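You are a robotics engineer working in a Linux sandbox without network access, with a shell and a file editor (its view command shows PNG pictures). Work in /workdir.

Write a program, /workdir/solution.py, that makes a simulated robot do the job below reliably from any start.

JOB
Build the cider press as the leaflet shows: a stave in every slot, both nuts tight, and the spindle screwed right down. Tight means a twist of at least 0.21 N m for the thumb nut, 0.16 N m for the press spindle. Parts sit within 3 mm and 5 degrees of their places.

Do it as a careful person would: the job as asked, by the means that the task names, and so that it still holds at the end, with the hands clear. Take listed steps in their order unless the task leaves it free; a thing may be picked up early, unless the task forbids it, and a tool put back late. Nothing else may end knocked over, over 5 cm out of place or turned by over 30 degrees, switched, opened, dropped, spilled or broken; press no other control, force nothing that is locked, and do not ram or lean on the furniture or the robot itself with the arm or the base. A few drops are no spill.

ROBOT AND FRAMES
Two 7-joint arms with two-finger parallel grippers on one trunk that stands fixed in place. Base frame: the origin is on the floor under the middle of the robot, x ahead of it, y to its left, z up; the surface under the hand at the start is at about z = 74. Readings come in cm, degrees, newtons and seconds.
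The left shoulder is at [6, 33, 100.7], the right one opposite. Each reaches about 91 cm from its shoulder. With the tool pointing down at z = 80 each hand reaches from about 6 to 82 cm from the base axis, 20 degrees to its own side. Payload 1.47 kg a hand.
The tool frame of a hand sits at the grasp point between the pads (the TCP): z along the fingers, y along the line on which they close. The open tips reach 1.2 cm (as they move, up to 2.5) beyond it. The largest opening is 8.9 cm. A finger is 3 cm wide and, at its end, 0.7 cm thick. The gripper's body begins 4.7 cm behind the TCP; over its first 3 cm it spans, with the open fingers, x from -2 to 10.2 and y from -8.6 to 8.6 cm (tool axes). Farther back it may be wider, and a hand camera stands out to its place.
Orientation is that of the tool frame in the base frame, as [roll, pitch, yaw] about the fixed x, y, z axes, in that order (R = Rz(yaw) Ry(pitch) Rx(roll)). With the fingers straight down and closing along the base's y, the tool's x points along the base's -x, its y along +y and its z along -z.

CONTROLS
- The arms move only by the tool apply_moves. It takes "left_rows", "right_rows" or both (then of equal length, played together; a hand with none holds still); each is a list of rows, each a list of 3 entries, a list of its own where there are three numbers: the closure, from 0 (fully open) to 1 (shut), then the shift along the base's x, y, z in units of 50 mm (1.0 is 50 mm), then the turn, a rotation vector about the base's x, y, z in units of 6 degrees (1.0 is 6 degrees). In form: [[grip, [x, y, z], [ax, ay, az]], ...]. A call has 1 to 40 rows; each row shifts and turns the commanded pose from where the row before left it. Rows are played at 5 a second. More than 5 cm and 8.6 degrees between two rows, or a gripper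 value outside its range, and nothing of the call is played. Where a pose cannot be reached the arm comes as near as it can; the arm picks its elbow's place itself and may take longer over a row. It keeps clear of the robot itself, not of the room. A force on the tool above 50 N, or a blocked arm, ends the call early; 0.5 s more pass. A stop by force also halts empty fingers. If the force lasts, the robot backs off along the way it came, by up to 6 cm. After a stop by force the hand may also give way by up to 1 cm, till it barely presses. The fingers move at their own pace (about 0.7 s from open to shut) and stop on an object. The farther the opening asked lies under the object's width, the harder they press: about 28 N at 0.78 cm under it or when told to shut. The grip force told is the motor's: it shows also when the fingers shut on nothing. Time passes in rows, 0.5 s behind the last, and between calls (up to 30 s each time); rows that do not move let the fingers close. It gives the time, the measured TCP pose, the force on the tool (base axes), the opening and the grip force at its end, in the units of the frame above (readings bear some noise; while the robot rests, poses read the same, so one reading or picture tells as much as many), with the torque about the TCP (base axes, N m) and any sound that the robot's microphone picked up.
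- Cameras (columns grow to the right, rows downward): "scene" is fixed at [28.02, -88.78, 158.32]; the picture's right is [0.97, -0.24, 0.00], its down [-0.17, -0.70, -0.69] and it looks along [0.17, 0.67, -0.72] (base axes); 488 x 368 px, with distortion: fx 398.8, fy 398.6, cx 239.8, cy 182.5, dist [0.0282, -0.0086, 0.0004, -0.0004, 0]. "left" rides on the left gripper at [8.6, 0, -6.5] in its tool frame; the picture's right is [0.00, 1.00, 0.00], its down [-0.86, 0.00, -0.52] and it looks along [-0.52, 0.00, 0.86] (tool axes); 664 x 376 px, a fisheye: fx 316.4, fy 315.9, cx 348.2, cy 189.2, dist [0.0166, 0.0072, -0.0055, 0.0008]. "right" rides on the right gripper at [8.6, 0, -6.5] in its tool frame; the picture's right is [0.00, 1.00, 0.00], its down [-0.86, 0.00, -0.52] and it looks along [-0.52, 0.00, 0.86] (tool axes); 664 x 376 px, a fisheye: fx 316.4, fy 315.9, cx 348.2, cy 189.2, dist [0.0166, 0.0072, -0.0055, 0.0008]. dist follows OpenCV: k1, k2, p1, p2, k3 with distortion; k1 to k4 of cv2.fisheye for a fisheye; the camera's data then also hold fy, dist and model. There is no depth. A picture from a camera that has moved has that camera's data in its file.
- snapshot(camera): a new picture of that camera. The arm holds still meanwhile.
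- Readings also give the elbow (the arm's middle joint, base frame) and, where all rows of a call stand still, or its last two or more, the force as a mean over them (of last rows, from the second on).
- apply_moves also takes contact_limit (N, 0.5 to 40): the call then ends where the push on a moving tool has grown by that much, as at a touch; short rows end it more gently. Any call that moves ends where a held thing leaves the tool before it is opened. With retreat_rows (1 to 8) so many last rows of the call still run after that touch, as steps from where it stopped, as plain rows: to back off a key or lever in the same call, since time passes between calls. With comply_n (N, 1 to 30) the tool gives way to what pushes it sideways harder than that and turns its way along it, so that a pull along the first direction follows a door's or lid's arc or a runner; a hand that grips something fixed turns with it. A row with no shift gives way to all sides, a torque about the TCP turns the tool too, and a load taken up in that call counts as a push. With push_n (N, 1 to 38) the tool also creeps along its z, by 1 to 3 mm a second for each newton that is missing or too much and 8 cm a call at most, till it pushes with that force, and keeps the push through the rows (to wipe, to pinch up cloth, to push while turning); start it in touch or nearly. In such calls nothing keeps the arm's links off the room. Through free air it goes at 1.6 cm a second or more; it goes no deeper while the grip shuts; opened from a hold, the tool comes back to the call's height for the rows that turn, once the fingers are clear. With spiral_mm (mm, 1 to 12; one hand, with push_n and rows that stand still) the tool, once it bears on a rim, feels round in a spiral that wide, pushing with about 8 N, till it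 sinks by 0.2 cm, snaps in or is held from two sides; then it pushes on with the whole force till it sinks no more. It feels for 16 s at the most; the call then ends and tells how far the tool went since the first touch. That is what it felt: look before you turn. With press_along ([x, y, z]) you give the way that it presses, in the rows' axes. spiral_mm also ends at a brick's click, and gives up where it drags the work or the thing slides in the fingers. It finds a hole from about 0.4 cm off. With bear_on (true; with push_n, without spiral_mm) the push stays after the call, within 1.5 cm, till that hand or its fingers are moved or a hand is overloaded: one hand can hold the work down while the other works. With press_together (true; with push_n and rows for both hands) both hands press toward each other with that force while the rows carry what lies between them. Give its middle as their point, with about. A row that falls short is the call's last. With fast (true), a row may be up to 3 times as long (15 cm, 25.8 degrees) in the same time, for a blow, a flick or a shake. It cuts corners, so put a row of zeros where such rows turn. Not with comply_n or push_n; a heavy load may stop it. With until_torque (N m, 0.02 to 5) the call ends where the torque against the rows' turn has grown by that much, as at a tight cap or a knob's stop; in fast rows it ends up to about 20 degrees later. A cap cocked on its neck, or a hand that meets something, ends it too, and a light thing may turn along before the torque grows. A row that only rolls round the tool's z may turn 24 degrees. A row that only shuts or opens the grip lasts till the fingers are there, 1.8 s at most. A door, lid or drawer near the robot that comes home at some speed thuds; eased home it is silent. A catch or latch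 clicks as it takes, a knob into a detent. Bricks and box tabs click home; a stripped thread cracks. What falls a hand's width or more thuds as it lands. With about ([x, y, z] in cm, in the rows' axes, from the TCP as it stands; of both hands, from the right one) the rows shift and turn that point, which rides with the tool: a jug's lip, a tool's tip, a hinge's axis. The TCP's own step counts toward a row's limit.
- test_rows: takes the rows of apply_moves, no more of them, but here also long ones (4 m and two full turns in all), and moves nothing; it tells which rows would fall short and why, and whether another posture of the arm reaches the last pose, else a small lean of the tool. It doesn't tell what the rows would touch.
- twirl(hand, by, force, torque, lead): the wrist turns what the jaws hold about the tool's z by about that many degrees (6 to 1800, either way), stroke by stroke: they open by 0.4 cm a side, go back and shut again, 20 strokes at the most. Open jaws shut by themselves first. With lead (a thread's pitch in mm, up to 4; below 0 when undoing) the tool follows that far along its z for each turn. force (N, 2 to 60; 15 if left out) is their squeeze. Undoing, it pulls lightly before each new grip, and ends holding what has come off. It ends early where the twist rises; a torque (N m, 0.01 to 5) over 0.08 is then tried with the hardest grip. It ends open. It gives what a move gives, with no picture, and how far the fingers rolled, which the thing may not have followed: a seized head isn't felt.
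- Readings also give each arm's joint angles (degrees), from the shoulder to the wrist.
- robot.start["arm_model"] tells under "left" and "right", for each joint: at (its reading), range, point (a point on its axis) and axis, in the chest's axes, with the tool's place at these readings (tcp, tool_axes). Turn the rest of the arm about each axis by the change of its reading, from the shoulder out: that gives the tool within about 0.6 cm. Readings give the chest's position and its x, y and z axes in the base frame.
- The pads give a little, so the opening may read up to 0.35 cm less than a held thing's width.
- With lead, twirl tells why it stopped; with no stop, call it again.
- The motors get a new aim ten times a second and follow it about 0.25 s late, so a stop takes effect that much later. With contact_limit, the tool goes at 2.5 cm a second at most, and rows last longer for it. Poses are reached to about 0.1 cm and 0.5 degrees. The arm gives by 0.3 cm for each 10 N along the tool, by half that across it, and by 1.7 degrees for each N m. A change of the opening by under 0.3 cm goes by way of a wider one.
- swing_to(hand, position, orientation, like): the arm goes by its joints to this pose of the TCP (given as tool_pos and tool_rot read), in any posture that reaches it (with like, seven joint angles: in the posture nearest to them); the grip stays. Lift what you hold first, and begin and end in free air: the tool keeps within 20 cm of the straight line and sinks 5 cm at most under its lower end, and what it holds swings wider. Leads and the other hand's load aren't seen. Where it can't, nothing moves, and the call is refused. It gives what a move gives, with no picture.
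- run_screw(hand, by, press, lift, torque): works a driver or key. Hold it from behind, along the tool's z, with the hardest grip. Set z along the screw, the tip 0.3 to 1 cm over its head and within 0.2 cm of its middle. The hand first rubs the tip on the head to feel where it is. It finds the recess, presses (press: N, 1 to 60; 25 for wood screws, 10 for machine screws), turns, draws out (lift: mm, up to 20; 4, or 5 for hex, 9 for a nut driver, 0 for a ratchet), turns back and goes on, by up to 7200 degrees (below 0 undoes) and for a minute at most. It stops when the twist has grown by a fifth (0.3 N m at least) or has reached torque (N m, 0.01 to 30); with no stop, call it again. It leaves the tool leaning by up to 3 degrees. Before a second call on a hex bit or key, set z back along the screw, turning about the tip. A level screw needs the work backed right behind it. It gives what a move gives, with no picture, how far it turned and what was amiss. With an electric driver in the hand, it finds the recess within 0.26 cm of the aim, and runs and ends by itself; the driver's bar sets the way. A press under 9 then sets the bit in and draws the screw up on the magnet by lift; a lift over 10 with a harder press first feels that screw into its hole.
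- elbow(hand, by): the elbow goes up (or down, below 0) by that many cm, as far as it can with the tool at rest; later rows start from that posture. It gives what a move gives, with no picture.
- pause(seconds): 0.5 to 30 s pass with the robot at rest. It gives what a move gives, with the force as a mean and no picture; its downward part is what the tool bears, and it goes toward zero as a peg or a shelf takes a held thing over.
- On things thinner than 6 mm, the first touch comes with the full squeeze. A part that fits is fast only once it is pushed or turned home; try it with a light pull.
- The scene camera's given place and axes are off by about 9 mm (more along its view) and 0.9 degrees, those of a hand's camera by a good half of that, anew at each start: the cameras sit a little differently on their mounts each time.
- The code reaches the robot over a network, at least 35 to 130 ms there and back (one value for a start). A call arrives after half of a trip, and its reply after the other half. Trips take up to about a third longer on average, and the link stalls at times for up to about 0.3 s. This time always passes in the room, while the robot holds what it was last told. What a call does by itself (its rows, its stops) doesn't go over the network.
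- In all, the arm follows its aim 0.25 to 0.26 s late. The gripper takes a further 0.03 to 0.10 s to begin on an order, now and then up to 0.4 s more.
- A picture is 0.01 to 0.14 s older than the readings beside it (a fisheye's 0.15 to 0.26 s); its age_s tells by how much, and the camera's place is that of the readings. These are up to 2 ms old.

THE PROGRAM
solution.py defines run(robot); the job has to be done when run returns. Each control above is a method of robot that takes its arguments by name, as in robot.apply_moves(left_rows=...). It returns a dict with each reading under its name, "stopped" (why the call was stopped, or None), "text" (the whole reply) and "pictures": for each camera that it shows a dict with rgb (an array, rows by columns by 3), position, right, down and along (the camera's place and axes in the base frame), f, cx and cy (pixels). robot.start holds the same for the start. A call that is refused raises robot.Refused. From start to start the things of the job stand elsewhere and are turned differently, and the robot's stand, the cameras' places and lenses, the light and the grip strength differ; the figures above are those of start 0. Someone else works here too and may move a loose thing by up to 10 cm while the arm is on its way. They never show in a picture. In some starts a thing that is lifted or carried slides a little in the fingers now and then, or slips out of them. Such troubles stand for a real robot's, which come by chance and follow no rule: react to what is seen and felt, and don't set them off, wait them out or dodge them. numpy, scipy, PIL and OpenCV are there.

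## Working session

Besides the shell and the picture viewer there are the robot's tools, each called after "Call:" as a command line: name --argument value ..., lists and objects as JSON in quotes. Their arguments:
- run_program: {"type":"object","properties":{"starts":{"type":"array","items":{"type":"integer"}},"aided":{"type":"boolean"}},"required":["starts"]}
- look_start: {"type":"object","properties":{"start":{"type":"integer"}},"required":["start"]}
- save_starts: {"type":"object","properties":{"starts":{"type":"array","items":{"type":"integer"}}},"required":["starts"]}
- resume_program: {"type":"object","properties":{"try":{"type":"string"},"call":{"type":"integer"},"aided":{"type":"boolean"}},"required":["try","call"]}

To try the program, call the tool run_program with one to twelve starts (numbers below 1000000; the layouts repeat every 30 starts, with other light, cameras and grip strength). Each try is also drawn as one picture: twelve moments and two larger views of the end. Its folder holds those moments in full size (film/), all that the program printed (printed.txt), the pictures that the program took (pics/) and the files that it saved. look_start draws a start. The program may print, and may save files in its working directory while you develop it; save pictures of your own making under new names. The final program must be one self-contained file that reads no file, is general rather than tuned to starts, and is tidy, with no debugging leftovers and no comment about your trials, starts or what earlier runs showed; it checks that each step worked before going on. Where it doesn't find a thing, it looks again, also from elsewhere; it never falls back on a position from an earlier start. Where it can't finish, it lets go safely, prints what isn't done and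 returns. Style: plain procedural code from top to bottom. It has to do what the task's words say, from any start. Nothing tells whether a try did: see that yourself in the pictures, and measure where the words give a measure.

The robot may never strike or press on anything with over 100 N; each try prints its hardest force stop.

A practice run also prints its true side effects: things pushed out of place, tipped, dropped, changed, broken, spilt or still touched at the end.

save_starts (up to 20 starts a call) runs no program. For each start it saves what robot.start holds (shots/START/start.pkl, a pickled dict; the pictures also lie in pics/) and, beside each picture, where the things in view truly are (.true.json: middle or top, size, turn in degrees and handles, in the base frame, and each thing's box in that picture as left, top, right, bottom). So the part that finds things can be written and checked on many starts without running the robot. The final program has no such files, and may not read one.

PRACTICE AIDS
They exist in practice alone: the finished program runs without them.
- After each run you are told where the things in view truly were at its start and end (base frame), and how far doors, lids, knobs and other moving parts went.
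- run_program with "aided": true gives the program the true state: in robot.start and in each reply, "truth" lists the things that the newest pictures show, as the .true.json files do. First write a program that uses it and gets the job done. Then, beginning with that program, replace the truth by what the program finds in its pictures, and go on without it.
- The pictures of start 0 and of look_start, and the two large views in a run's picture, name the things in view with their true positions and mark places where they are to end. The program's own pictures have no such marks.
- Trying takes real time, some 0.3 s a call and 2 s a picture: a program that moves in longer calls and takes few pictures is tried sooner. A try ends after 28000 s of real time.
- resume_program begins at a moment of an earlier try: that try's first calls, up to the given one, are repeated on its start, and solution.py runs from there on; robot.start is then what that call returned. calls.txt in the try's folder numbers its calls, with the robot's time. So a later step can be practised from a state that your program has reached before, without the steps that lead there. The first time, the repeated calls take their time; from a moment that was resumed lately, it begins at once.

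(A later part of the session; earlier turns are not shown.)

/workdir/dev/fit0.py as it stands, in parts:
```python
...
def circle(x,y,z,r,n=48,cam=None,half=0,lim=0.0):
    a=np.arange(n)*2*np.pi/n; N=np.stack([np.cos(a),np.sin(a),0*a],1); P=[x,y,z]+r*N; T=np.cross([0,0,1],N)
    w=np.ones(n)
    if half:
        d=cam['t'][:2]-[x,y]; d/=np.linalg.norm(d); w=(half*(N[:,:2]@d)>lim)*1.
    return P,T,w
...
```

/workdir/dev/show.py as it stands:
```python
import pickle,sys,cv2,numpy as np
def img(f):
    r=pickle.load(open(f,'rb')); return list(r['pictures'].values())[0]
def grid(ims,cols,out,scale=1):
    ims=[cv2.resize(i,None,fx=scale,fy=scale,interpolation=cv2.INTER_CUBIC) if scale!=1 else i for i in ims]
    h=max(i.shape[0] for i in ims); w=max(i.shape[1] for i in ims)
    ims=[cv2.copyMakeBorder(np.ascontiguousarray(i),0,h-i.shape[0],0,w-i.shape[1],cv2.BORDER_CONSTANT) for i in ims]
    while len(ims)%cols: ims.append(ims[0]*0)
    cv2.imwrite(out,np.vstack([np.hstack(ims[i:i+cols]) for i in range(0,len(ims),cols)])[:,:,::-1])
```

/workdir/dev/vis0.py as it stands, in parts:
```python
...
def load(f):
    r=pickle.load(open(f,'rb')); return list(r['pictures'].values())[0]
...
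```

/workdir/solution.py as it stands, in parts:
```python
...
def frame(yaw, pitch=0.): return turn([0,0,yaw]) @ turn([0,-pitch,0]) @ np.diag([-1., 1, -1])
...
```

View /workdir/view/a.png

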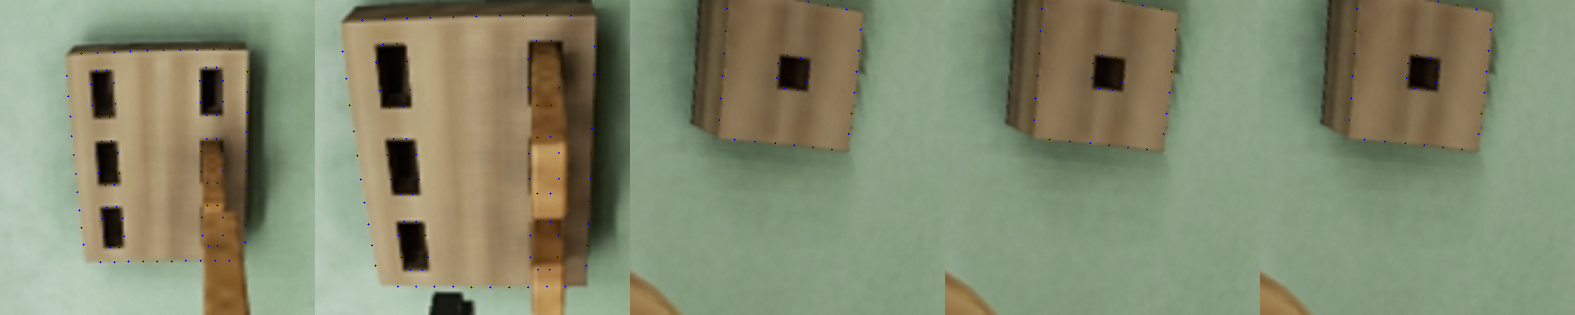

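View /workdir/view/b.png

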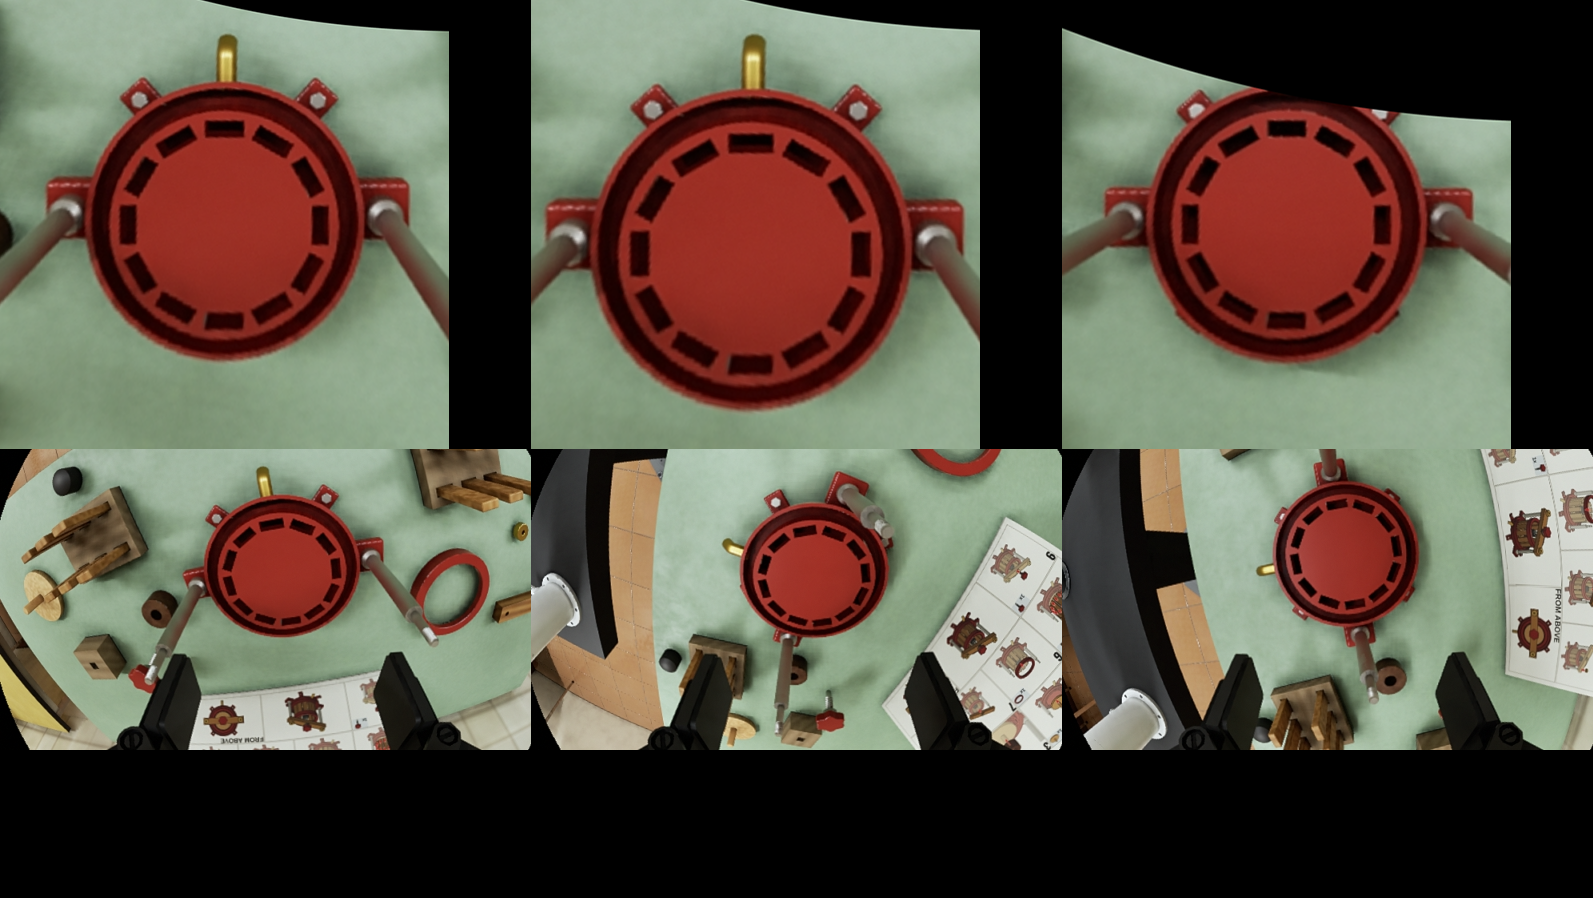

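```bash
cd /workdir
mkdir -p src; cat > src/10_head.py <<'E'
"""Builds the cider press of the leaflet with two arms and their hand cameras.

Lengths are in cm and angles in degrees. A pose is a 4 x 4 matrix in the base frame. A part's own frame
has its origin in the middle of its underside, with z along its upright axis.
"""
import cv2
import numpy as np
from scipy import ndimage
from scipy.optimize import least_squares
from scipy.spatial.transform import Rotation

HANDS = {'left': 1, 'right': -1}
UP = np.array([0., 0., 1.])
TABLE = 74.
FULL_OPEN = 8.9

state = {}


class Trouble(Exception):
    """A step did not work; the text says what was seen or felt."""


# ---------------------------------------------------------------- poses

def shift(x=0., y=0., z=0.):
    pose = np.eye(4)
    pose[:3, 3] = x, y, z
    return pose


def turn(x=0., y=0., z=0.):
    """The pose of a rotation vector."""
    pose = np.eye(4)
    pose[:3, :3] = Rotation.from_rotvec([x, y, z], degrees=True).as_matrix()
    return pose


def nudge(six):
    return shift(*six[:3]) @ turn(*six[3:])


def inv(pose):
    return np.linalg.inv(pose)


def apply(pose, points):
    return np.asarray(points) @ pose[:3, :3].T + pose[:3, 3]


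def rotvec(pose):
    return Rotation.from_matrix(pose[:3, :3]).as_rotvec(degrees=True)


def heading(vector):
    return np.degrees(np.arctan2(vector[1], vector[0]))


def pointing_down(yaw, pitch=0.):
    """A tool orientation. At yaw 0 the camera is on the robot's side; a negative pitch raises it."""
    return turn(z=yaw) @ turn(y=-pitch) @ np.diag([-1., 1., -1., 1.])


def lean_and_yaw(tool):
    """Splits a tool orientation into a lean from the vertical (a rotation vector) and a yaw."""
    axis = np.cross(-UP, tool[:3, 2])
    size = np.linalg.norm(axis)
    lean = axis / max(size, 1e-9) * np.degrees(np.arctan2(size, -tool[2, 2]))
    return lean, heading((turn(*-lean) @ tool)[:, 1]) - 90


def shoulder(hand):
    return np.array([6., 33. * HANDS[hand], 100.7])


def wrist_roll(hand, tool):
    """The tool's yaw from the arm's direction, 0 to 360: about the last joint's angle plus 180."""
    return HANDS[hand] * (lean_and_yaw(tool)[1] - heading(tool[:3, 3] - shoulder(hand))) % 360


def spare_reach(hand, tool):
    """How far the pose lies inside the arm's reach; negative if it is too far out or too close."""
    wrist = tool[:3, 3] - 24.7 * tool[:3, 2] - shoulder(hand)
    along = wrist @ tool[:3, 2]
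    span = np.hypot(np.sqrt(max(wrist @ wrist - along ** 2, 0.)) - 7.6, along)
    return min(64.2 - span, span - 23.)

E
cat > dev/survey0.py <<'E'
import pickle
def call(name, **kw):
    r=getattr(state['robot'],name)(**kw); state['now'].update(r); return r
def tool_pose(hand):
    now=state['now']; pose=shift(*now[hand+'_tool_pos']); pose[:3,:3]=Rotation.from_euler('xyz',now[hand+'_tool_rot'],degrees=True).as_matrix(); return pose
def between(hand,a,b,roll):
    la,ya=lean_and_yaw(a); lb,yb=lean_and_yaw(b); s=HANDS[hand]
    ya+=s*360*round((roll-s*(ya-heading(a[:3,3]-shoulder(hand))))/360)
    yb=heading(b[:3,3]-shoulder(hand))+s*wrist_roll(hand,b)
    n=int(max(1,np.ceil(np.linalg.norm(b[:3,3]-a[:3,3])/4),np.ceil(np.hypot(yb-ya,np.linalg.norm(lb-la))/8)))
    return [shift(*(a[:3,3]+(b[:3,3]-a[:3,3])*t))@turn(*(la+(lb-la)*t))@pointing_down(ya+(yb-ya)*t) for t in np.linspace(0,1,n+1)]
def move(hand,b):
    P=between(hand,tool_pose(hand),b,state['now'][hand+'_joint angles'][6]+180)
    rows=[[1.,((q[:3,3]-p[:3,3])/5).tolist(),(rotvec(q@inv(p))/6).tolist()] for p,q in zip(P,P[1:])]+[[1.,[0,0,0],[0,0,0]]]*3
    for i in range(0,len(rows),40): r=call('apply_moves',**{hand+'_rows':rows[i:i+40]})
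    t=tool_pose(hand); print(hand,np.round(t[:3,3]-b[:3,3],1),np.round(rotvec(t@inv(b)),1),round(spare_reach(hand,b),1),round(wrist_roll(hand,b)),state['now'][hand+'_joint angles'],r['stopped'] or '')
def snap(hand):
    p=call('snapshot',camera=hand)['pictures'][hand]
    state['log'].append(dict(p,hand=hand,tool=tool_pose(hand),width=state['now'][hand+'_gripper_width']))
def run(robot):
    state.update(robot=robot,now=dict(robot.start),log=[])
    park=lambda h: shift(26,50*HANDS[h],112)@pointing_down(130*HANDS[h])
    move('right',park('right'))
    for h,s in HANDS.items():
        for x,y in((42,40),(68,38),(66,10),(44,10)):
            move(h,shift(x,y*s,112)@pointing_down(180-10*s,-28)); snap(h)
        move(h,park(h))
    pickle.dump(state['log'],open('survey.pkl','wb'))
E
cat src/10_head.py dev/survey0.py > solution.py
```

```text
(no output)
```

Call:
run_program --starts '[20]'

```text
start 20: the program ran to its end; ended at 35 s after 19 calls; force stops 0; side effects: none; picture: runs/016_start20/film.png
truly, at the start (base frame, cm): oak stave middle [54.3, 22.6, 79.8], turned -93.0 degrees; oak stave middle [54.1, 18.6, 79.8], turned -93.0 degrees; oak stave middle [53.9, 14.6, 79.8], turned -93.0 degrees; oak stave middle [60.1, 22.3, 79.8], turned -93.0 degrees; oak stave middle [59.9, 18.3, 79.8], turned -93.0 degrees; oak stave middle [59.7, 14.3, 79.8], turned -93.0 degrees; oak stave middle [53.0, -28.7, 79.8], turned -85.0 degrees; oak stave middle [53.4, -32.7, 79.8], turned -85.0 degrees; oak stave middle [53.7, -36.6, 79.8], turned -85.0 degrees; oak stave middle [58.8, -28.1, 79.8], turned -85.0 degrees; oak stave middle [59.1, -32.1, 79.8], turned -85.0 degrees; oak stave middle [59.5, -36.1, 79.8], turned -85.0 degrees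; pressing plate middle [79.1, -14.1, 77.0], turned -92.0 degrees; spacer block middle [44.8, -27.4, 75.5], turned -53.0 degrees; iron thrust block middle [88.2, -46.0, 75.6], turned -74.0 degrees; basket hoop middle [76.7, 13.8, 75.0], turned -86.0 degrees
truly, at the end (base frame, cm): oak stave middle [54.3, 22.6, 79.8], turned -93.0 degrees; oak stave middle [54.1, 18.6, 79.8], turned -93.0 degrees; oak stave middle [53.9, 14.6, 79.8], turned -93.0 degrees; oak stave middle [60.1, 22.3, 79.8], turned -93.0 degrees; oak stave middle [59.9, 18.3, 79.8], turned -93.0 degrees; oak stave middle [59.7, 14.3, 79.8], turned -93.0 degrees; oak stave middle [53.0, -28.7, 79.8], turned -85.0 degrees; oak stave middle [53.4, -32.7, 79.8], turned -85.0 degrees; oak stave middle [53.7, -36.6, 79.8], turned -85.0 degrees; oak stave middle [58.8, -28.1, 79.8], turned -85.0 degrees; oak stave middle [59.1, -32.1, 79.8], turned -85.0 degrees; oak stave middle [59.5, -36.1, 79.8], turned -85.0 degrees; pressing plate middle [79.1, -14.1, 77.0], turned -92.0 degrees; spacer block middle [44.8, -27.4, 75.5], turned -53.0 degrees; iron thrust block middle [88.2, -46.0, 75.6], turned -74.0 degrees; basket hoop middle [76.7, 13.8, 75.0], turned -86.0 degrees
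right [0.1 0.  0.2] [-0.1 -0.2  0.1] 17.5 90 [6.7, -48.0, -25.7, 124.6, -19.1, 99.7, -64.6] 
left [ 0.   0.1 -0. ] [-0.1  0.1 -0. ] 12.5 159 [7.8, -44.3, -17.8, 136.9, -4.6, 59.2, -16.7] 
left [ 0.3 -0.2 -0.2] [ 0.   0.1 -0.1] 10.9 165 [15.0, 9.2, -24.0, 91.9, 15.0, 53.8, -24.0] 
left [-0.6 -0.1  0.3] [ 0.3 -0.2 -0. ] 9.3 191 [33.6, 11.0, -11.9, 88.6, -4.8, 53.4, 14.4] 
left [ 0.4  0.2 -0.2] [-0.1  0.1  0.1] 17.2 201 [41.7, -25.6, -4.8, 126.3, -17.5, 55.0, 34.0] 
left [-0.6 -0.2 -0. ] [-0.3 -0.1  0.3] 17.5 90 [39.7, -65.2, -34.2, 122.8, -33.6, 113.6, -41.0] 
right [ 0.2 -0.1 -0.1] [0.3 0.3 0.1] 12.5 159 [3.4, -43.0, -14.9, 136.7, -0.7, 58.9, -19.8] 
right [-0.4 -0.  -0.2] [ 0.  -0.1  0.1] 10.9 165 [9.6, 7.4, -18.1, 93.8, 13.4, 52.8, -23.5] 
right [-0.   0.2  0.4] [ 0.  -0.  -0.3] 9.3 191 [28.3, 12.0, -6.0, 86.8, -6.0, 54.1, 15.3] 
right [ 0.2 -0.3 -0.4] [-0.3 -0.   0.1] 17.2 201 [35.8, -25.9, 0.1, 127.0, -14.8, 54.4, 31.8] 
right [ 0.2 -0.   0.3] [0.2 0.2 0. ] 17.5 90 [35.2, -60.4, -34.6, 122.0, -31.5, 110.4, -45.6]
```

```bash
cd /workdir; cat > /tmp/a.py <<'E'
import sys; sys.path.insert(0,'/workdir/dev')
from show import *
L=pickle.load(open('/workdir/runs/016_start20/survey.pkl','rb'))
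grid([v['rgb'] for v in L],2,'/workdir/view/a.png')
E
python3 /tmp/a.py
```

```text
(no output)
```

View /workdir/view/a.png

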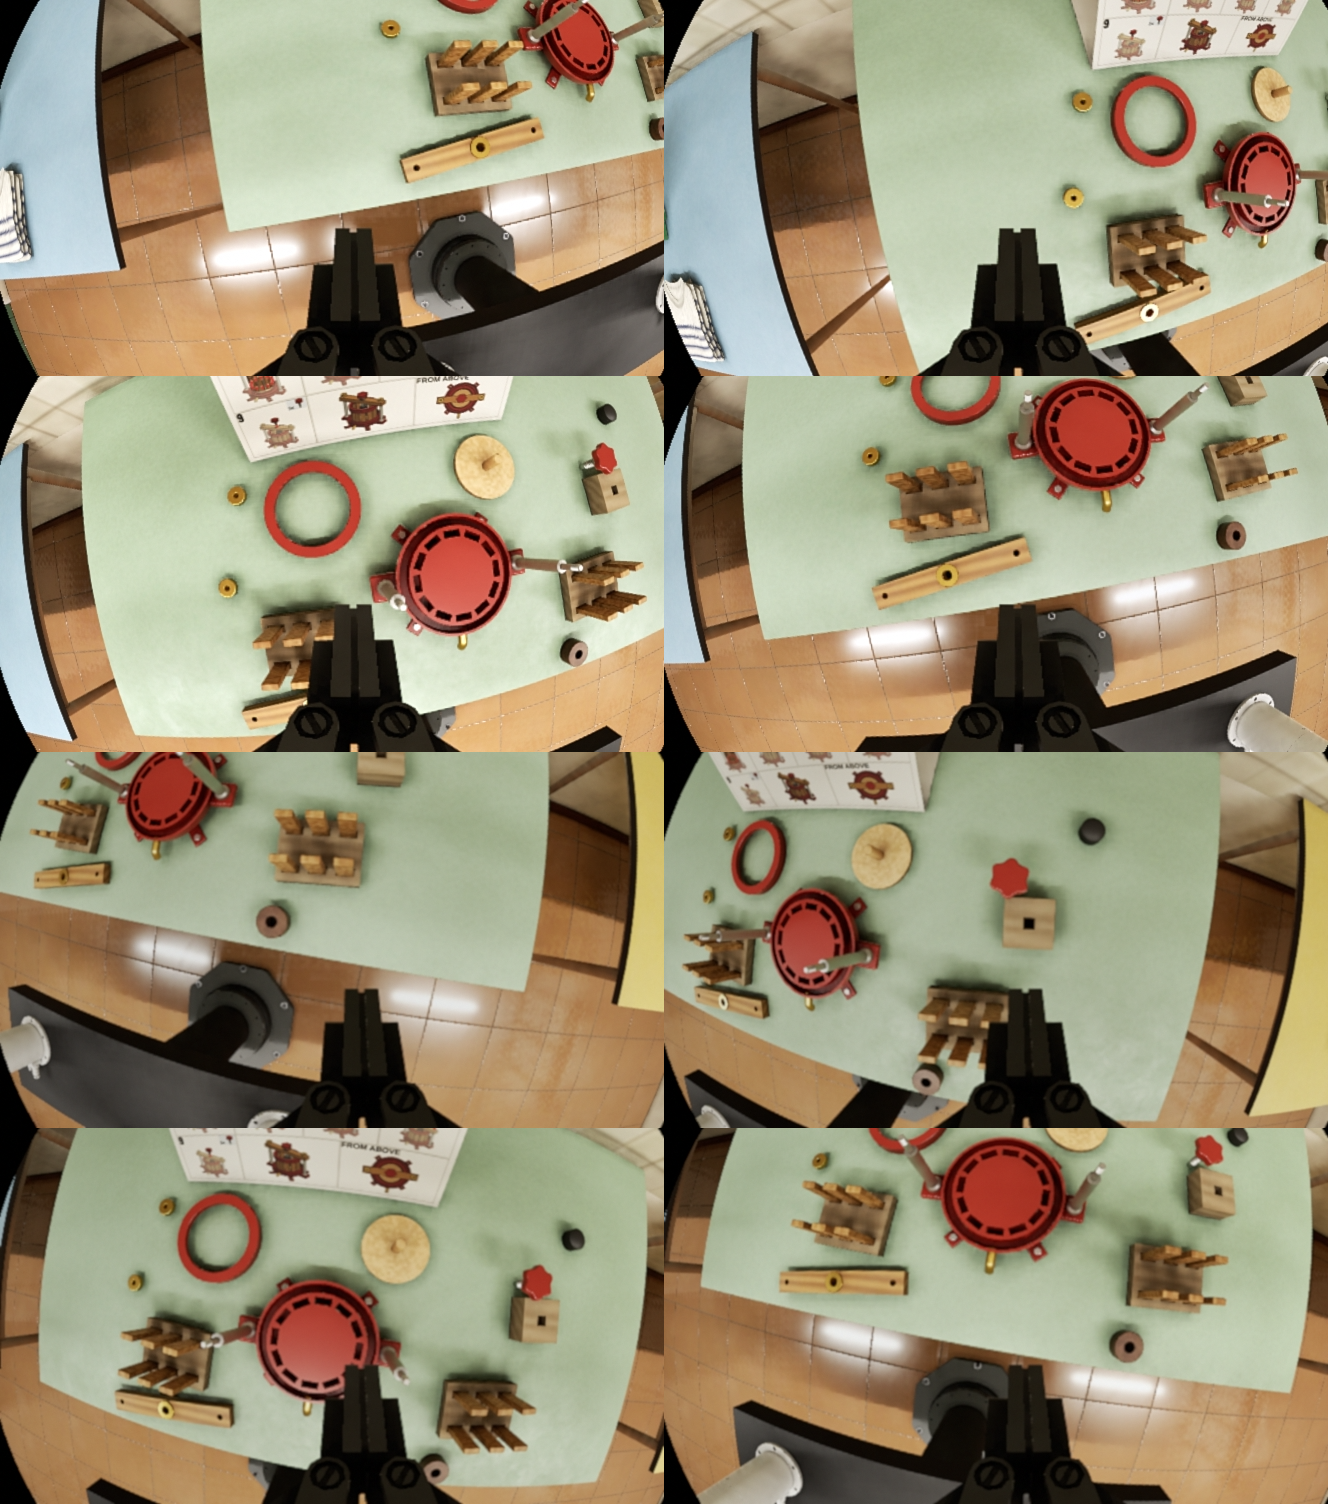

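```bash
cd /workdir; cat > src/20_shapes.py <<'E'

# ---------------------------------------------------------------- shapes

def disc(radius, low, high, bore=0., lobes=0., at=(0., 0.)):
    """An upright cylinder. A solid of no height is only an outline, such as a hole's."""
    return dict(radius=radius, bore=bore, lobes=lobes, low=low, high=high, pose=shift(*at))


def block(half_x, half_y, low, high, at=(0., 0.), yaw=0.):
    return dict(half=np.array([half_x, half_y]), low=low, high=high, pose=turn(z=yaw) @ shift(*at))


def rim(solid, radius, spacing):
    """Points round a solid's plan, and the outward normals there."""
    if 'half' in solid:
        points, normals = [], []
        for normal in np.array([[1., 0], [0, 1], [-1, 0], [0, -1]]):
            side = normal[::-1] * solid['half']
            count = max(2, int(2 * np.abs(side).sum() / spacing))
            points += [normal * solid['half'] + side * t for t in np.arange(1 - count, count, 2) / (count + .5)]
            normals += [normal] * count
    else:
        angle = np.linspace(0, 2 * np.pi, max(12, int(2 * np.pi * radius / spacing)), endpoint=False)
        out = np.c_[np.cos(angle), np.sin(angle)]
        points = out * (radius + solid['lobes'] * np.cos(6 * angle))[:, None]
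        normals = points + out[:, ::-1] * [-1, 1] * (6 * solid['lobes'] * np.sin(6 * angle))[:, None]
        normals /= np.linalg.norm(normals, axis=1)[:, None]
    return np.pad(points, ((0, 0), (0, 1))), np.pad(normals, ((0, 0), (0, 1)))


def edges_of(solid, spacing):
    """Rows of point, direction and the normals of the two faces that meet there."""
    rows = []
    flat = solid['low'] == solid['high']
    rims = [(solid.get('radius'), 1)] + ([(solid['bore'], -1)] if solid.get('bore') else [])
    for radius, outward in rims:
        for point, normal in zip(*rim(solid, radius, spacing)):
            along = np.cross(UP, normal)
            rows.append([point + UP * solid['high'], along, UP, UP if flat else outward * normal])
            if not flat:
                rows.append([point + UP * solid['low'], along, -UP, outward * normal])
    if 'half' in solid:
        for z in np.arange(solid['low'] + spacing, solid['high'] - spacing / 2, 2 * spacing):
            for x, y in (1, 1), (1, -1), (-1, 1), (-1, -1):
                rows.append([[*(solid['half'] * [x, y]), z], UP, [x, 0, 0], [0, y, 0]])
    rows = np.array(rows) @ solid['pose'][:3, :3].T
    rows[:, 0] += solid['pose'][:3, 3]
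    return rows


def inside(solid, points):
    local = apply(inv(solid['pose']), points)
    level = (local[..., 2] > solid['low']) & (local[..., 2] < solid['high'])
    if 'half' in solid:
        return level & (np.abs(local[..., :2]) < solid['half']).all(-1)
    radius = np.hypot(local[..., 0], local[..., 1])
    return level & (radius < solid['radius'] - solid['lobes']) & (radius >= solid['bore'])


def cloud(solid, spacing):
    """Points all through a solid, its edges included."""
    half = solid['half'] if 'half' in solid else [solid['radius'] + solid['lobes']] * 2
    spans = (-half[0], half[0]), (-half[1], half[1]), (solid['low'], solid['high'])
    axes = [np.linspace(a, b, int(np.ceil((b - a) / spacing)) + 1) for a, b in spans]
    points = np.stack(np.meshgrid(*axes), -1).reshape(-1, 3)
    if 'radius' in solid:
        radius = np.maximum(np.hypot(points[:, 0], points[:, 1]), 1e-9)
        points[:, :2] *= (np.clip(radius, solid['bore'], half[0]) / radius)[:, None]
    return apply(solid['pose'], points)


def shape(solids, period, tint, spacing=.4):
    """period: the turn after which the thing looks the same (0 if it is round). tint: its colour's name."""
    edges = np.concatenate([edges_of(solid, spacing) for solid in solids])
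    return dict(solids=solids, edges=edges, period=period, tint=tint, spacing=spacing,
                radius=np.hypot(*edges[:, 0, :2].T).max(), height=edges[:, 0, 2].max())


def rack_shape(full):
    """A rack with a stave standing at each of the given places."""
    solids = [block(6.3, 4.8, 0, 2.42)]
    for at in RACK_PLACES:
        solids.append(block(1.18, .48, 2.42, 10.6, at) if at in full else block(1.3, .6, 2.42, 2.42, at))
    return shape(solids, 180 if len(full) in (0, 6) else 360, 'wood', .7)


def gripper_solids(width):
    """The hand in its tool frame, the four pieces of the fingers first."""
    half, tip = width / 2, fingertip(width)
    solids = [block(1.5, .35, tip - 1, tip, (0, side * (half + .35))) for side in (-1, 1)]
    solids += [block(1.5, .65, -2, tip - 1, (0, side * (half + .65))) for side in (-1, 1)]
    for step in range(4):
        out = min(half + 1.8 + .95 * step, 8.1)
        solids += [block(.8, .5, -6, -1.9 - .65 * step, (0, side * out)) for side in (-1, 1)]
    return solids + [block(2.3, 5.2, -8.5, -4.7), block(3.7, 5.2, -15, -8.5), block(1.3, 1.7, -15, -8.5, (-4.3, 0)),
                     block(4.4, 2., -10, -6., (6.8, 0)), disc(5., -28, -15)]


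def fingertip(width):
    """How far the tips reach beyond the TCP at this opening."""
    return np.sqrt(5.5 ** 2 - (width / 2 - .9) ** 2) - 3


DECK = 4.8
POST = 10.4
STUD_TOP = 18.6
RACK_PLACES = [(x, y) for y in (-2.9, 2.9) for x in (-4., 0., 4.)]
SLOTS = [block(.52, 1.22, DECK, DECK, (6, 0), 30 * k) for k in range(12)]
POSTS = [disc(radius, low, high, at=(0, side * POST))
         for side in (-1, 1) for radius, low, high in ((.8, 3, 15), (.39, 15, STUD_TOP))]
SHAPES = {
    'deck': shape(SLOTS, 30, 'red', .5),
    'base': shape([disc(8.5, 0, DECK), block(1.8, 12., 0, 2), block(1.7, .7, 0, 3, (-10.2, 0))] + POSTS, 360, 'red'),
    'plate': shape([disc(5.22, 0, 1.45), disc(.79, 1.45, 6)], 0, 'wood'),
    'spacer': shape([disc(2.4, 0, 3, bore=.89)], 0, 'brown', .3),
    'thrust block': shape([disc(1.87, 0, 2.75)], 0, 'black', .3),
    'stave': shape([block(1.18, .48, 0, 9.6)], 180, 'wood', .22),
    'hoop': shape([disc(7.2, 0, 2.05, bore=5.6)], 0, 'red', .7),
    'beam': shape([block(12.2, 1.8, 0, 2.22), disc(1.6, 2.22, 2.6, bore=.74)]
                  + [disc(.455, 2.22, 2.22, at=(side * POST, 0)) for side in (-1, 1)], 180, 'wood', .6),
    'nut': shape([disc(1.46, 0, 1.6, bore=.41)], 0, 'brass', .25),
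    'spindle': shape([disc(.53, 0, 1.5), disc(.6, 1.5, 5.3), disc(2.384, 6.4, 7.7, lobes=.243)], 60, 'red', .3),
    'rack': rack_shape(RACK_PLACES),
    'holder': shape([block(3.48, 3.48, 0, 4.62), block(.78, .78, 4.62, 4.62)], 90, 'wood', .6),
}

E
cat > src/30_vision.py <<'E'

# ---------------------------------------------------------------- seeing

def camera_pose(view):
    return view['tool'] @ state['mount'][view['hand']]


def project(view, points, camera=None):
    """Where points of the base frame appear in a fisheye picture."""
    camera = camera_pose(view) if camera is None else camera
    local = (points - camera[:3, 3]) @ camera[:3, :3]
    off_axis = np.maximum(np.hypot(local[..., 0], local[..., 1]), 1e-9)
    angle = np.minimum(np.arctan2(off_axis, local[..., 2]), 1.4)
    scale = angle * np.polyval([*view['dist'][::-1], 1], angle ** 2) / off_axis
    return local[..., :2] * scale[..., None] * [view['f'], view['fy']] + [view['cx'], view['cy']]


def sample(image, pixels):
    pixels = pixels.astype(np.float32)
    return cv2.remap(image, pixels[..., 0], pixels[..., 1], cv2.INTER_LINEAR)


def clear_pixels(view):
    """1 where the picture shows the room, 0 at its border and behind the fingers."""
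    if 'clear' not in view:
        rows, columns = np.indices(view['rgb'].shape[:2])
        clear = np.pad(np.ones_like(rows[3:-3, 3:-3], np.uint8), 3)
        clear[np.hypot(columns - view['cx'], rows - view['cy']) > 1.02 * view['f']] = 0
        for solid in gripper_solids(view['width'])[:12]:
            corners = project(view, apply(view['tool'], cloud(solid, 2.)))
            cv2.fillConvexPoly(clear, cv2.convexHull(np.round(corners).astype(np.int32)), 0)
        view['clear'] = cv2.erode(clear, np.ones((5, 5), np.uint8)).astype(np.float32)
    return view['clear']


def visible_edges(model, eye):
    """Points and directions of the edges and outlines that are seen from eye, all in the thing's frame."""
    points, directions, first, second = model['edges'].transpose(1, 0, 2)
    sight = eye - points
    sight /= np.linalg.norm(sight, axis=1)[:, None]
    facing = np.maximum((sight * first).sum(1), (sight * second).sum(1)) > .12
    points, directions = list(points[facing]), list(directions[facing])
    for solid in model['solids']:
        if 'radius' in solid and not solid['lobes']:
            away = (eye - solid['pose'][:3, 3])[:2]
            if np.hypot(*away) > 1.3 * solid['radius']:
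                for side in -1, 1:
                    angle = np.arctan2(away[1], away[0]) + side * np.arccos(solid['radius'] / np.hypot(*away))
                    foot = solid['pose'][:3, 3] + solid['radius'] * np.array([np.cos(angle), np.sin(angle), 0])
                    heights = np.arange(solid['low'] + .4, solid['high'] - .3, 1.5 * model['spacing'])
                    points += [foot + UP * z for z in heights]
                    directions += [UP] * len(heights)
    points, directions = np.reshape(points, (-1, 3)), np.reshape(directions, (-1, 3))
    sight = eye - points
    sight /= np.linalg.norm(sight, axis=1)[:, None]
    rays = points[:, None] + sight[:, None] * np.arange(.3, 12, .4)[:, None]
    hidden = np.any([inside(solid, rays).any(1) for solid in model['solids'] if solid['high'] > solid['low']], 0)
    return points[~hidden], directions[~hidden]


def match_edges(view, model, pose, reach):
    """Looks for the picture's edge within reach pixels of each edge point of the model."""
    points, directions = visible_edges(model, (inv(pose) @ camera_pose(view))[:3, 3])
    pixels = project(view, apply(pose, points))
    along = project(view, apply(pose, points + .01 * directions)) - pixels
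    along /= np.maximum(np.linalg.norm(along, axis=1), 1e-9)[:, None]
    shown = sample(clear_pixels(view), np.r_[pixels, [[0, 0]]][None])[0, :-1] > .99
    points, pixels, along = points[shown], pixels[shown], along[shown]
    normals = along[:, ::-1] * [1, -1]
    if not len(points):
        return points, pixels, normals, np.zeros(0), np.zeros(0, bool)
    steps = np.arange(-reach - 2, reach + 2.01, .25)
    lines = pixels[:, None] + normals[:, None] * steps[:, None]
    profiles = sum(sample(view['tone'], lines + along[:, None] * side) for side in (-1, 0, 1)) / 3
    slope = 4 * np.linalg.norm(ndimage.gaussian_filter1d(profiles, 2.8, axis=1, order=1, mode='nearest'), axis=2)
    peaks = slope * (slope >= ndimage.maximum_filter1d(slope, 3, axis=1))
    best = (peaks * np.exp(-.5 * (steps / reach) ** 2))[:, 8:-8].argmax(1) + 8
    row = np.arange(len(points))
    before, top, after = slope[row, best - 1], slope[row, best], slope[row, best + 1]
    offsets = steps[best] + .25 * np.clip((before - after) / (2 * (before - 2 * top + after) - 1e-9), -1, 1)
    return points, pixels + normals * offsets[:, None], normals, offsets, peaks[row, best] > 5


def fit(model, pose, views, freedom, axes=None, reaches=(6, 4, 2.5, 1.5)):
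    """Refines a pose on the pictures' edges; gives it and the share of the edges that are where it says.

    freedom says how far the pose may be off: three shifts and three turns, in its own frame or in axes.
    """
    axes = pose if axes is None else axes
    freedom = np.array(freedom, float)
    free = np.flatnonzero(freedom)
    spread = np.eye(6)[:, free] * freedom[free]
    held = inv(axes) @ pose
    change = np.zeros(len(free))

    def misfit(values):
        moved = axes @ nudge(spread @ values) @ held
        errors = [((project(view, apply(moved, points[seen])) - pixels[seen]) * normals[seen]).sum(1)
                  for view, (points, pixels, normals, _, seen) in zip(views, matches)]
        return np.concatenate(errors + [.5 * values])

    for reach in reaches:
        matches = [match_edges(view, model, pose, reach) for view in views]
        change = least_squares(misfit, change, loss='cauchy', f_scale=max(.4, reach / 5), xtol=1e-3, ftol=1e-4).x
        pose = axes @ nudge(spread @ change) @ held
    return pose, support(model, pose, views)


def support(model, pose, views):
    """The share of a model's visible edge points that lie on an edge in the pictures."""
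    hits = []
    for view in views:
        near = max(.9, .06 * view['f'] / np.linalg.norm((camera_pose(view) - pose)[:3, 3]))
        _, _, _, offsets, seen = match_edges(view, model, pose, 2 * near)
        hits += list(seen & (np.abs(offsets) < near))
    return sum(hits) / max(len(hits), .2 * len(model['edges']))


def from_above(views, xs, ys, z):
    """The level z as the pictures show it: its colour and its edges' directions (angles doubled)."""
    points = np.stack([*np.meshgrid(xs, ys, indexing='ij'), np.full((len(xs), len(ys)), z)], -1).astype(np.float32)
    edges, colours, count = 0, [], 0
    for view in views:
        pixels = project(view, points)
        cell = (xs[1] - xs[0]) * view['f'] / (camera_pose(view)[2, 3] - z)
        plan = sample(cv2.GaussianBlur(view['tone'], (0, 0), max(.4 * cell, .5)), pixels)
        clear = cv2.erode(sample(clear_pixels(view), pixels), np.ones((3, 3))) > .99
        slope = (cv2.Sobel(plan, -1, 0, 1) + 1j * cv2.Sobel(plan, -1, 1, 0)) / 8
        doubled = (slope ** 2).sum(2)
        edges = edges + clear * doubled / (np.abs(doubled) + 12 ** 2)
        colours.append((plan, clear))
        count = count + clear
    return (edges / np.maximum(count, min(len(views), 2))).astype(np.complex64), colours
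E
cat > dev/lib.py <<'E'
import sys,glob,pickle,time
import numpy as np
np.set_printoptions(precision=2,suppress=True,linewidth=200)
for f in sorted(glob.glob('/workdir/src/*.py')): exec(compile(open(f).read(),f,'exec'))
sys.path.insert(0,'/workdir/dev')
from show import grid
NOM=shift(8.6,0,-6.5)@turn(z=90)@turn(x=-31.13)
def prep(v):
    v['tone']=(16*np.sqrt(v['rgb'].astype(np.float32)+4)).astype(np.float32); return v
def old(f):
    r=pickle.load(open('/workdir/runs/'+f+'.pkl','rb')); h,p=list(r['pictures'].items())[0]
    t=shift(*r[h+'_tool_pos']); t[:3,:3]=Rotation.from_euler('xyz',r[h+'_tool_rot'],degrees=True).as_matrix()
    return prep(dict(p,hand=h,tool=t,width=r[h+'_gripper_width']))
def mount0():
    mr,br,ml,bl=pickle.load(open('/workdir/dev/cal2.pkl','rb')); state['mount']={'left':NOM@nudge(ml),'right':NOM@nudge(mr)}
def draw(v,model,pose,size=150,sc=3):
    P,px,n,off,seen=match_edges(v,model,pose,2); uv=project(v,apply(pose,P))
    c=project(v,apply(pose,[0,0,model['height']/2])) if not len(uv) else uv.mean(0); h=size//2
    m=np.clip(c,[h,h],[664-h,376-h]).astype(int)-h
    im=v['rgb'].copy(); im[clear_pixels(v)<.5]=im[clear_pixels(v)<.5]*.6+[0,0,70]
    im=cv2.resize(im[m[1]:m[1]+size,m[0]:m[0]+size],None,fx=sc,fy=sc,interpolation=cv2.INTER_CUBIC)
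    for p,o,s in zip((uv-m+.5)*sc-.5,off,seen): cv2.circle(im,tuple(np.round(p).astype(int)),1,(0,0,255) if s and abs(o)<1 else (255,0,255),-1)
    return im
def six(T): return np.r_[T[:3,3],rotvec(T)]
E
cat > /tmp/a.py <<'E'
exec(open('/workdir/dev/lib.py').read())
mount0(); out=[]
T=lambda x,y,z=74,a=0: shift(x,y,z)@turn(z=a)
for k,f,p in [('plate','009_start0/plate_hover',T(49.91,-54.01)),('spacer','009_start0/spacer_hover',T(56.7,-28.28)),('thrust block','009_start0/thrust_hover',T(34.81,-35.82)),('hoop','010_start0/hoop_hover',T(62.33,14.95)),
   ('beam','011_start0/beam_hover',T(67.58,39.44,74,93.54)),('nut','011_start0/nut_hover',T(46.48,32.87)),('spindle','013_start0/spindle_hover',T(65.18,-33.22,74,-5.4)),('rack','009_start0/st0_hover',T(44.15,-33.97,74,-83)),
   ('plate','009_start0/plate_after',T(53.5,-10,78.8)),('spacer','009_start0/spacer_after',T(53.5,-10,80.2)),('thrust block','009_start0/thrust_after',T(53.5,-10,83.2)),('hoop','010_start0/hoop_after',T(53.5,-10,85.55)),
   ('stave','009_start0/st0_after',T(59.5,-10,77,90)),('stave','009_start0/st30_after',T(58.696,-7,77,120)),('stave','009_start0/st-90_after',T(53.5,-16,77,0))]:
    v=old(f); t=time.time(); m=SHAPES[k]
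    q,s=fit(m,p@shift(.1,-.1),[v],[1,1,0,0,0,5 if m['period'] else 0]); print(k,six(inv(p)@q),round(s,2),round(time.time()-t,2)); out.append(draw(v,m,q,200,1.6))
grid(out,5,'/workdir/view/a.png')
E
python3 /tmp/a.py
```

```text
plate [0.01 0.02 0.   0.   0.   0.  ] 0.84 0.07
spacer [-0.15 -0.06  0.    0.    0.    0.  ] 0.66 0.08
thrust block [0.02 0.03 0.   0.   0.   0.  ] 0.68 0.06
hoop [ 0.02 -0.01  0.    0.    0.    0.  ] 0.87 0.08
beam [ 0.   -0.01  0.    0.    0.    0.03] 0.89 0.09
nut [ 0.06 -0.    0.    0.    0.    0.  ] 0.76 0.06
spindle [-0.01 -0.07  0.    0.    0.    0.09] 0.73 0.08
rack [-0.    0.04  0.    0.    0.    0.09] 0.75 0.12
plate [ 0.12 -0.08  0.    0.    0.    0.  ] 0.82 0.05
spacer [-0.06  0.08  0.    0.    0.    0.  ] 0.63 0.07
thrust block [ 0.07 -0.01  0.    0.    0.    0.  ] 0.68 0.07
hoop [0.12 0.12 0.   0.   0.   0.  ] 0.65 0.08
stave [-0.    0.02  0.    0.    0.   -0.49] 0.68 0.07
stave [-0.04  0.05  0.    0.    0.   -0.99] 0.54 0.07
stave [-0.01  0.02  0.    0.    0.    0.09] 0.91 0.07
```

View /workdir/view/a.png

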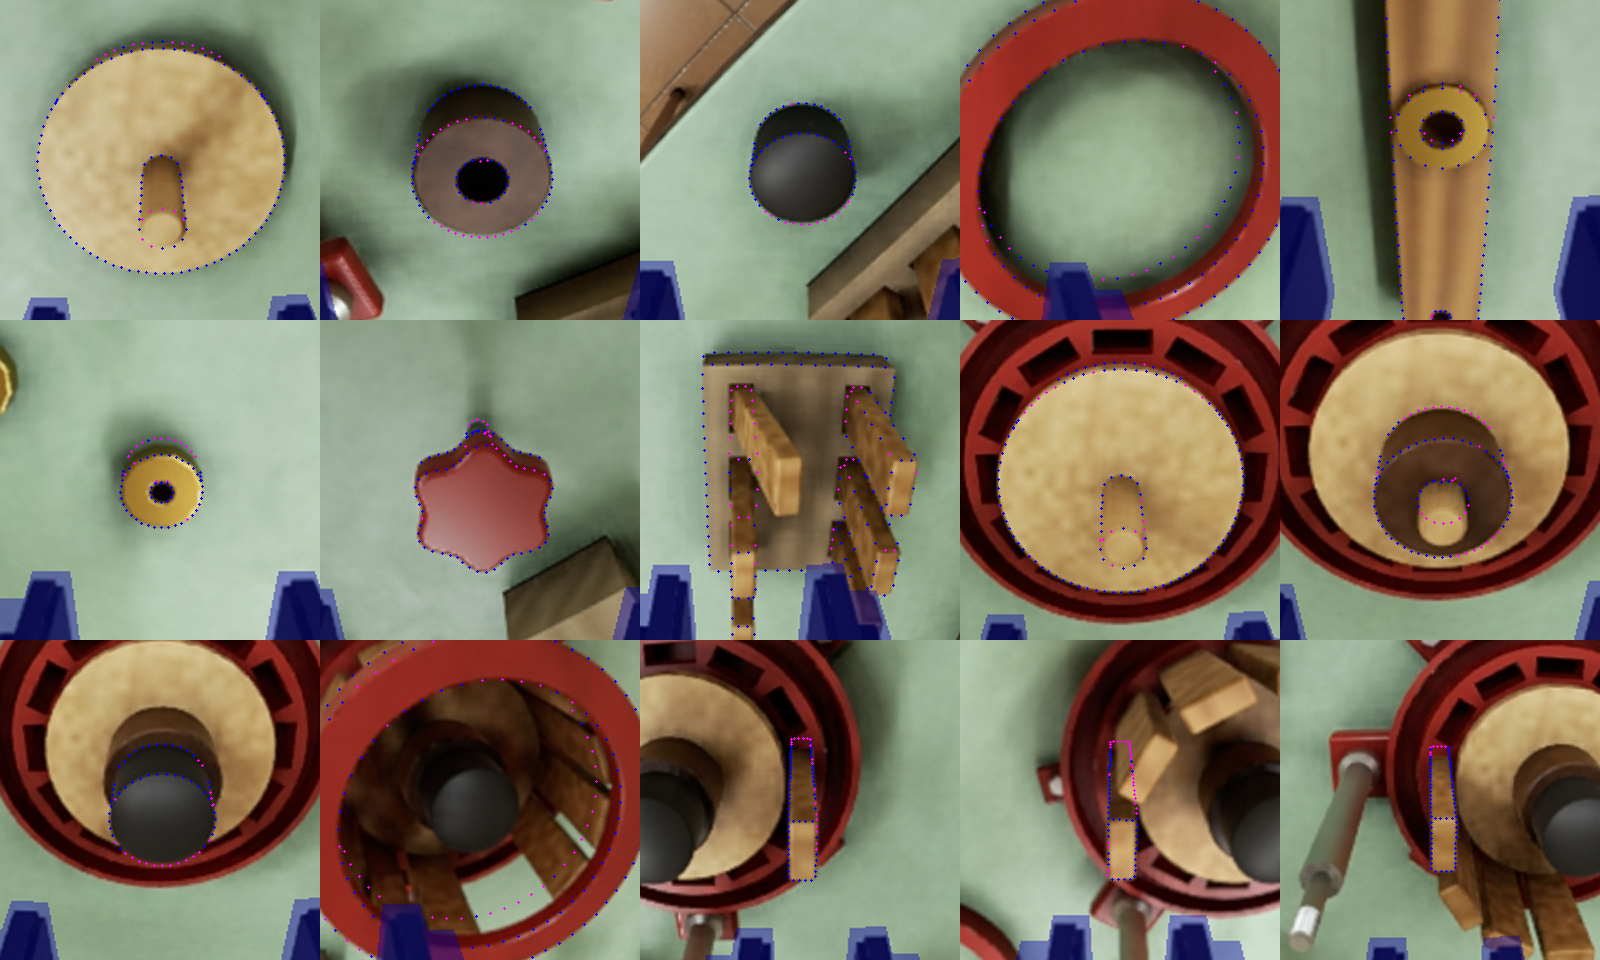

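```bash
cd /workdir; python3 - <<'E'
import re
s=open('src/20_shapes.py').read()
s=s.replace('''def disc(radius, low, high, bore=0., lobes=0., at=(0., 0.)):
    """An upright cylinder. A solid of no height is only an outline, such as a hole's."""
    return dict(radius=radius, bore=bore, lobes=lobes, low=low, high=high, pose=shift(*at))''','''def disc(radius, low, high, bore=0., lobes=0., at=(0., 0.), bevel=(0., 0.)):
    """An upright cylinder, bevelled below and above. A solid of no height is only an outline, such as a hole's."""
    return dict(radius=radius, bore=bore, lobes=lobes, low=low, high=high, pose=shift(*at), bevel=bevel)''')
s=s.replace("pose=turn(z=yaw) @ shift(*at))","pose=turn(z=yaw) @ shift(*at), bevel=(0., 0.))")
s=s.replace('''    rims = [(solid.get('radius'), 1)] + ([(solid['bore'], -1)] if solid.get('bore') else [])
    for radius, outward in rims:
        for point, normal in zip(*rim(solid, radius, spacing)):
            along = np.cross(UP, normal)
            rows.append([point + UP * solid['high'], along, UP, UP if flat else outward * normal])
            if not flat:
                rows.append([point + UP * solid['low'], along, -UP, outward * normal])
''','''    under, over = solid['bevel']
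    for point, normal in zip(*rim(solid, solid.get('radius'), spacing)):
        along = np.cross(UP, normal)
        rows.append([point + UP * solid['high'] - over * (UP + normal), along, UP, UP if flat else normal])
        if not flat:
            rows.append([point + UP * solid['low'] + under * (UP - normal), along, -UP, normal])
    if solid.get('bore'):
        for point, normal in zip(*rim(solid, solid['bore'], spacing)):
            for z, face in (solid['high'], UP), (solid['low'], -UP):
                rows.append([point + UP * z, np.cross(UP, normal), face, face])
''')
open('src/20_shapes.py','w').write(s)
E
cat > /tmp/a.py <<'E'
exec(open('/workdir/dev/lib.py').read())
from scipy.optimize import minimize
mount0(); out=[]
def tune(name,mk,x0,fs,xy,yaw=0):
    vs=[old(f) for f in fs]
    def cost(x):
        m=mk(*x[2:]); P=shift(x[0]+xy[0],x[1]+xy[1],74)@turn(z=yaw); c=[]
        for v in vs:
            _,_,_,o,s=match_edges(v,m,P,2.5); c+=list(np.where(s,np.log1p((o/.7)**2),2.))
        return np.mean(c)+.02*np.sum((x[2:]-x0)**2)
    x=np.r_[0,0,x0]
    for st in(.1,.04):
        r=minimize(cost,x,method='Nelder-Mead',options=dict(initial_simplex=np.r_[[x],x+st*np.eye(len(x))],maxfev=260)); x=r.x
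    print(name,np.round(x,3),round(r.fun,3),round(cost(np.r_[0,0,x0]),3),flush=True)
    out.extend(draw(v,mk(*x[2:]),shift(x[0]+xy[0],x[1]+xy[1],74)@turn(z=yaw),130,2.4) for v in vs[:2])
K=lambda *l:['008_start0/'+n for n in l]
tune('spacer',lambda r,h,b,u,o:shape([disc(r,0,h,bore=b,bevel=(u,o))],0,'',.3),[2.4,3,.89,.05,.05],['009_start0/spacer_hover']+K('r0','s0','s1','s2'),(56.7,-28.28))
tune('plate',lambda r,h,u,o,r2,h2,o2:shape([disc(r,0,h,bevel=(u,o)),disc(r2,h,h2,bevel=(0,o2))],0,'',.4),[5.22,1.45,.1,.03,.79,6,.05],['009_start0/plate_hover']+K('p1','p0','p2'),(49.91,-54.01))
tune('thrust',lambda r,h,u,o:shape([disc(r,0,h,bevel=(u,o))],0,'',.3),[1.87,2.8,.03,.05],['009_start0/thrust_hover']+K('t1','t0','t2'),(34.81,-35.82))
tune('nut',lambda r,h,b,u,o:shape([disc(r,0,h,bore=b,bevel=(u,o))],0,'',.25),[1.46,1.6,.41,.08,.05],['011_start0/nut_hover','010_start0/v3','010_start0/v4','010_start0/v5'],(46.48,32.87))
tune('knob',lambda r,l,a,b,u,o:shape([disc(.53,0,1.5),disc(.6,1.5,5.3),disc(r,a,b,lobes=l,bevel=(u,o))],60,'',.3),[2.4,.243,6.4,7.7,.05,.05],['013_start0/spindle_hover']+K('s1','s0','s2'),(65.18,-33.22),-5.4)
grid(out,5,'/workdir/view/a.png')
E
time python3 /tmp/a.py
```

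```text
spacer [-0.03 -0.03  2.41  3.04  0.85  0.08  0.04] 0.678 0.851
plate [-0.    0.    5.22  1.44  0.19  0.01  0.78  6.17  0.1 ] 0.178 0.381
thrust [-0.02  0.04  1.86  2.71  0.06  0.02] 0.298 0.638
nut [0.02 0.   1.48 1.59 0.38 0.2  0.03] 0.453 0.903
knob [ 0.02 -0.01  2.45  0.24  6.37  7.71  0.06  0.05] 0.654 0.873
real	0m52.021s
user	0m51.659s
sys	0m0.269s
```

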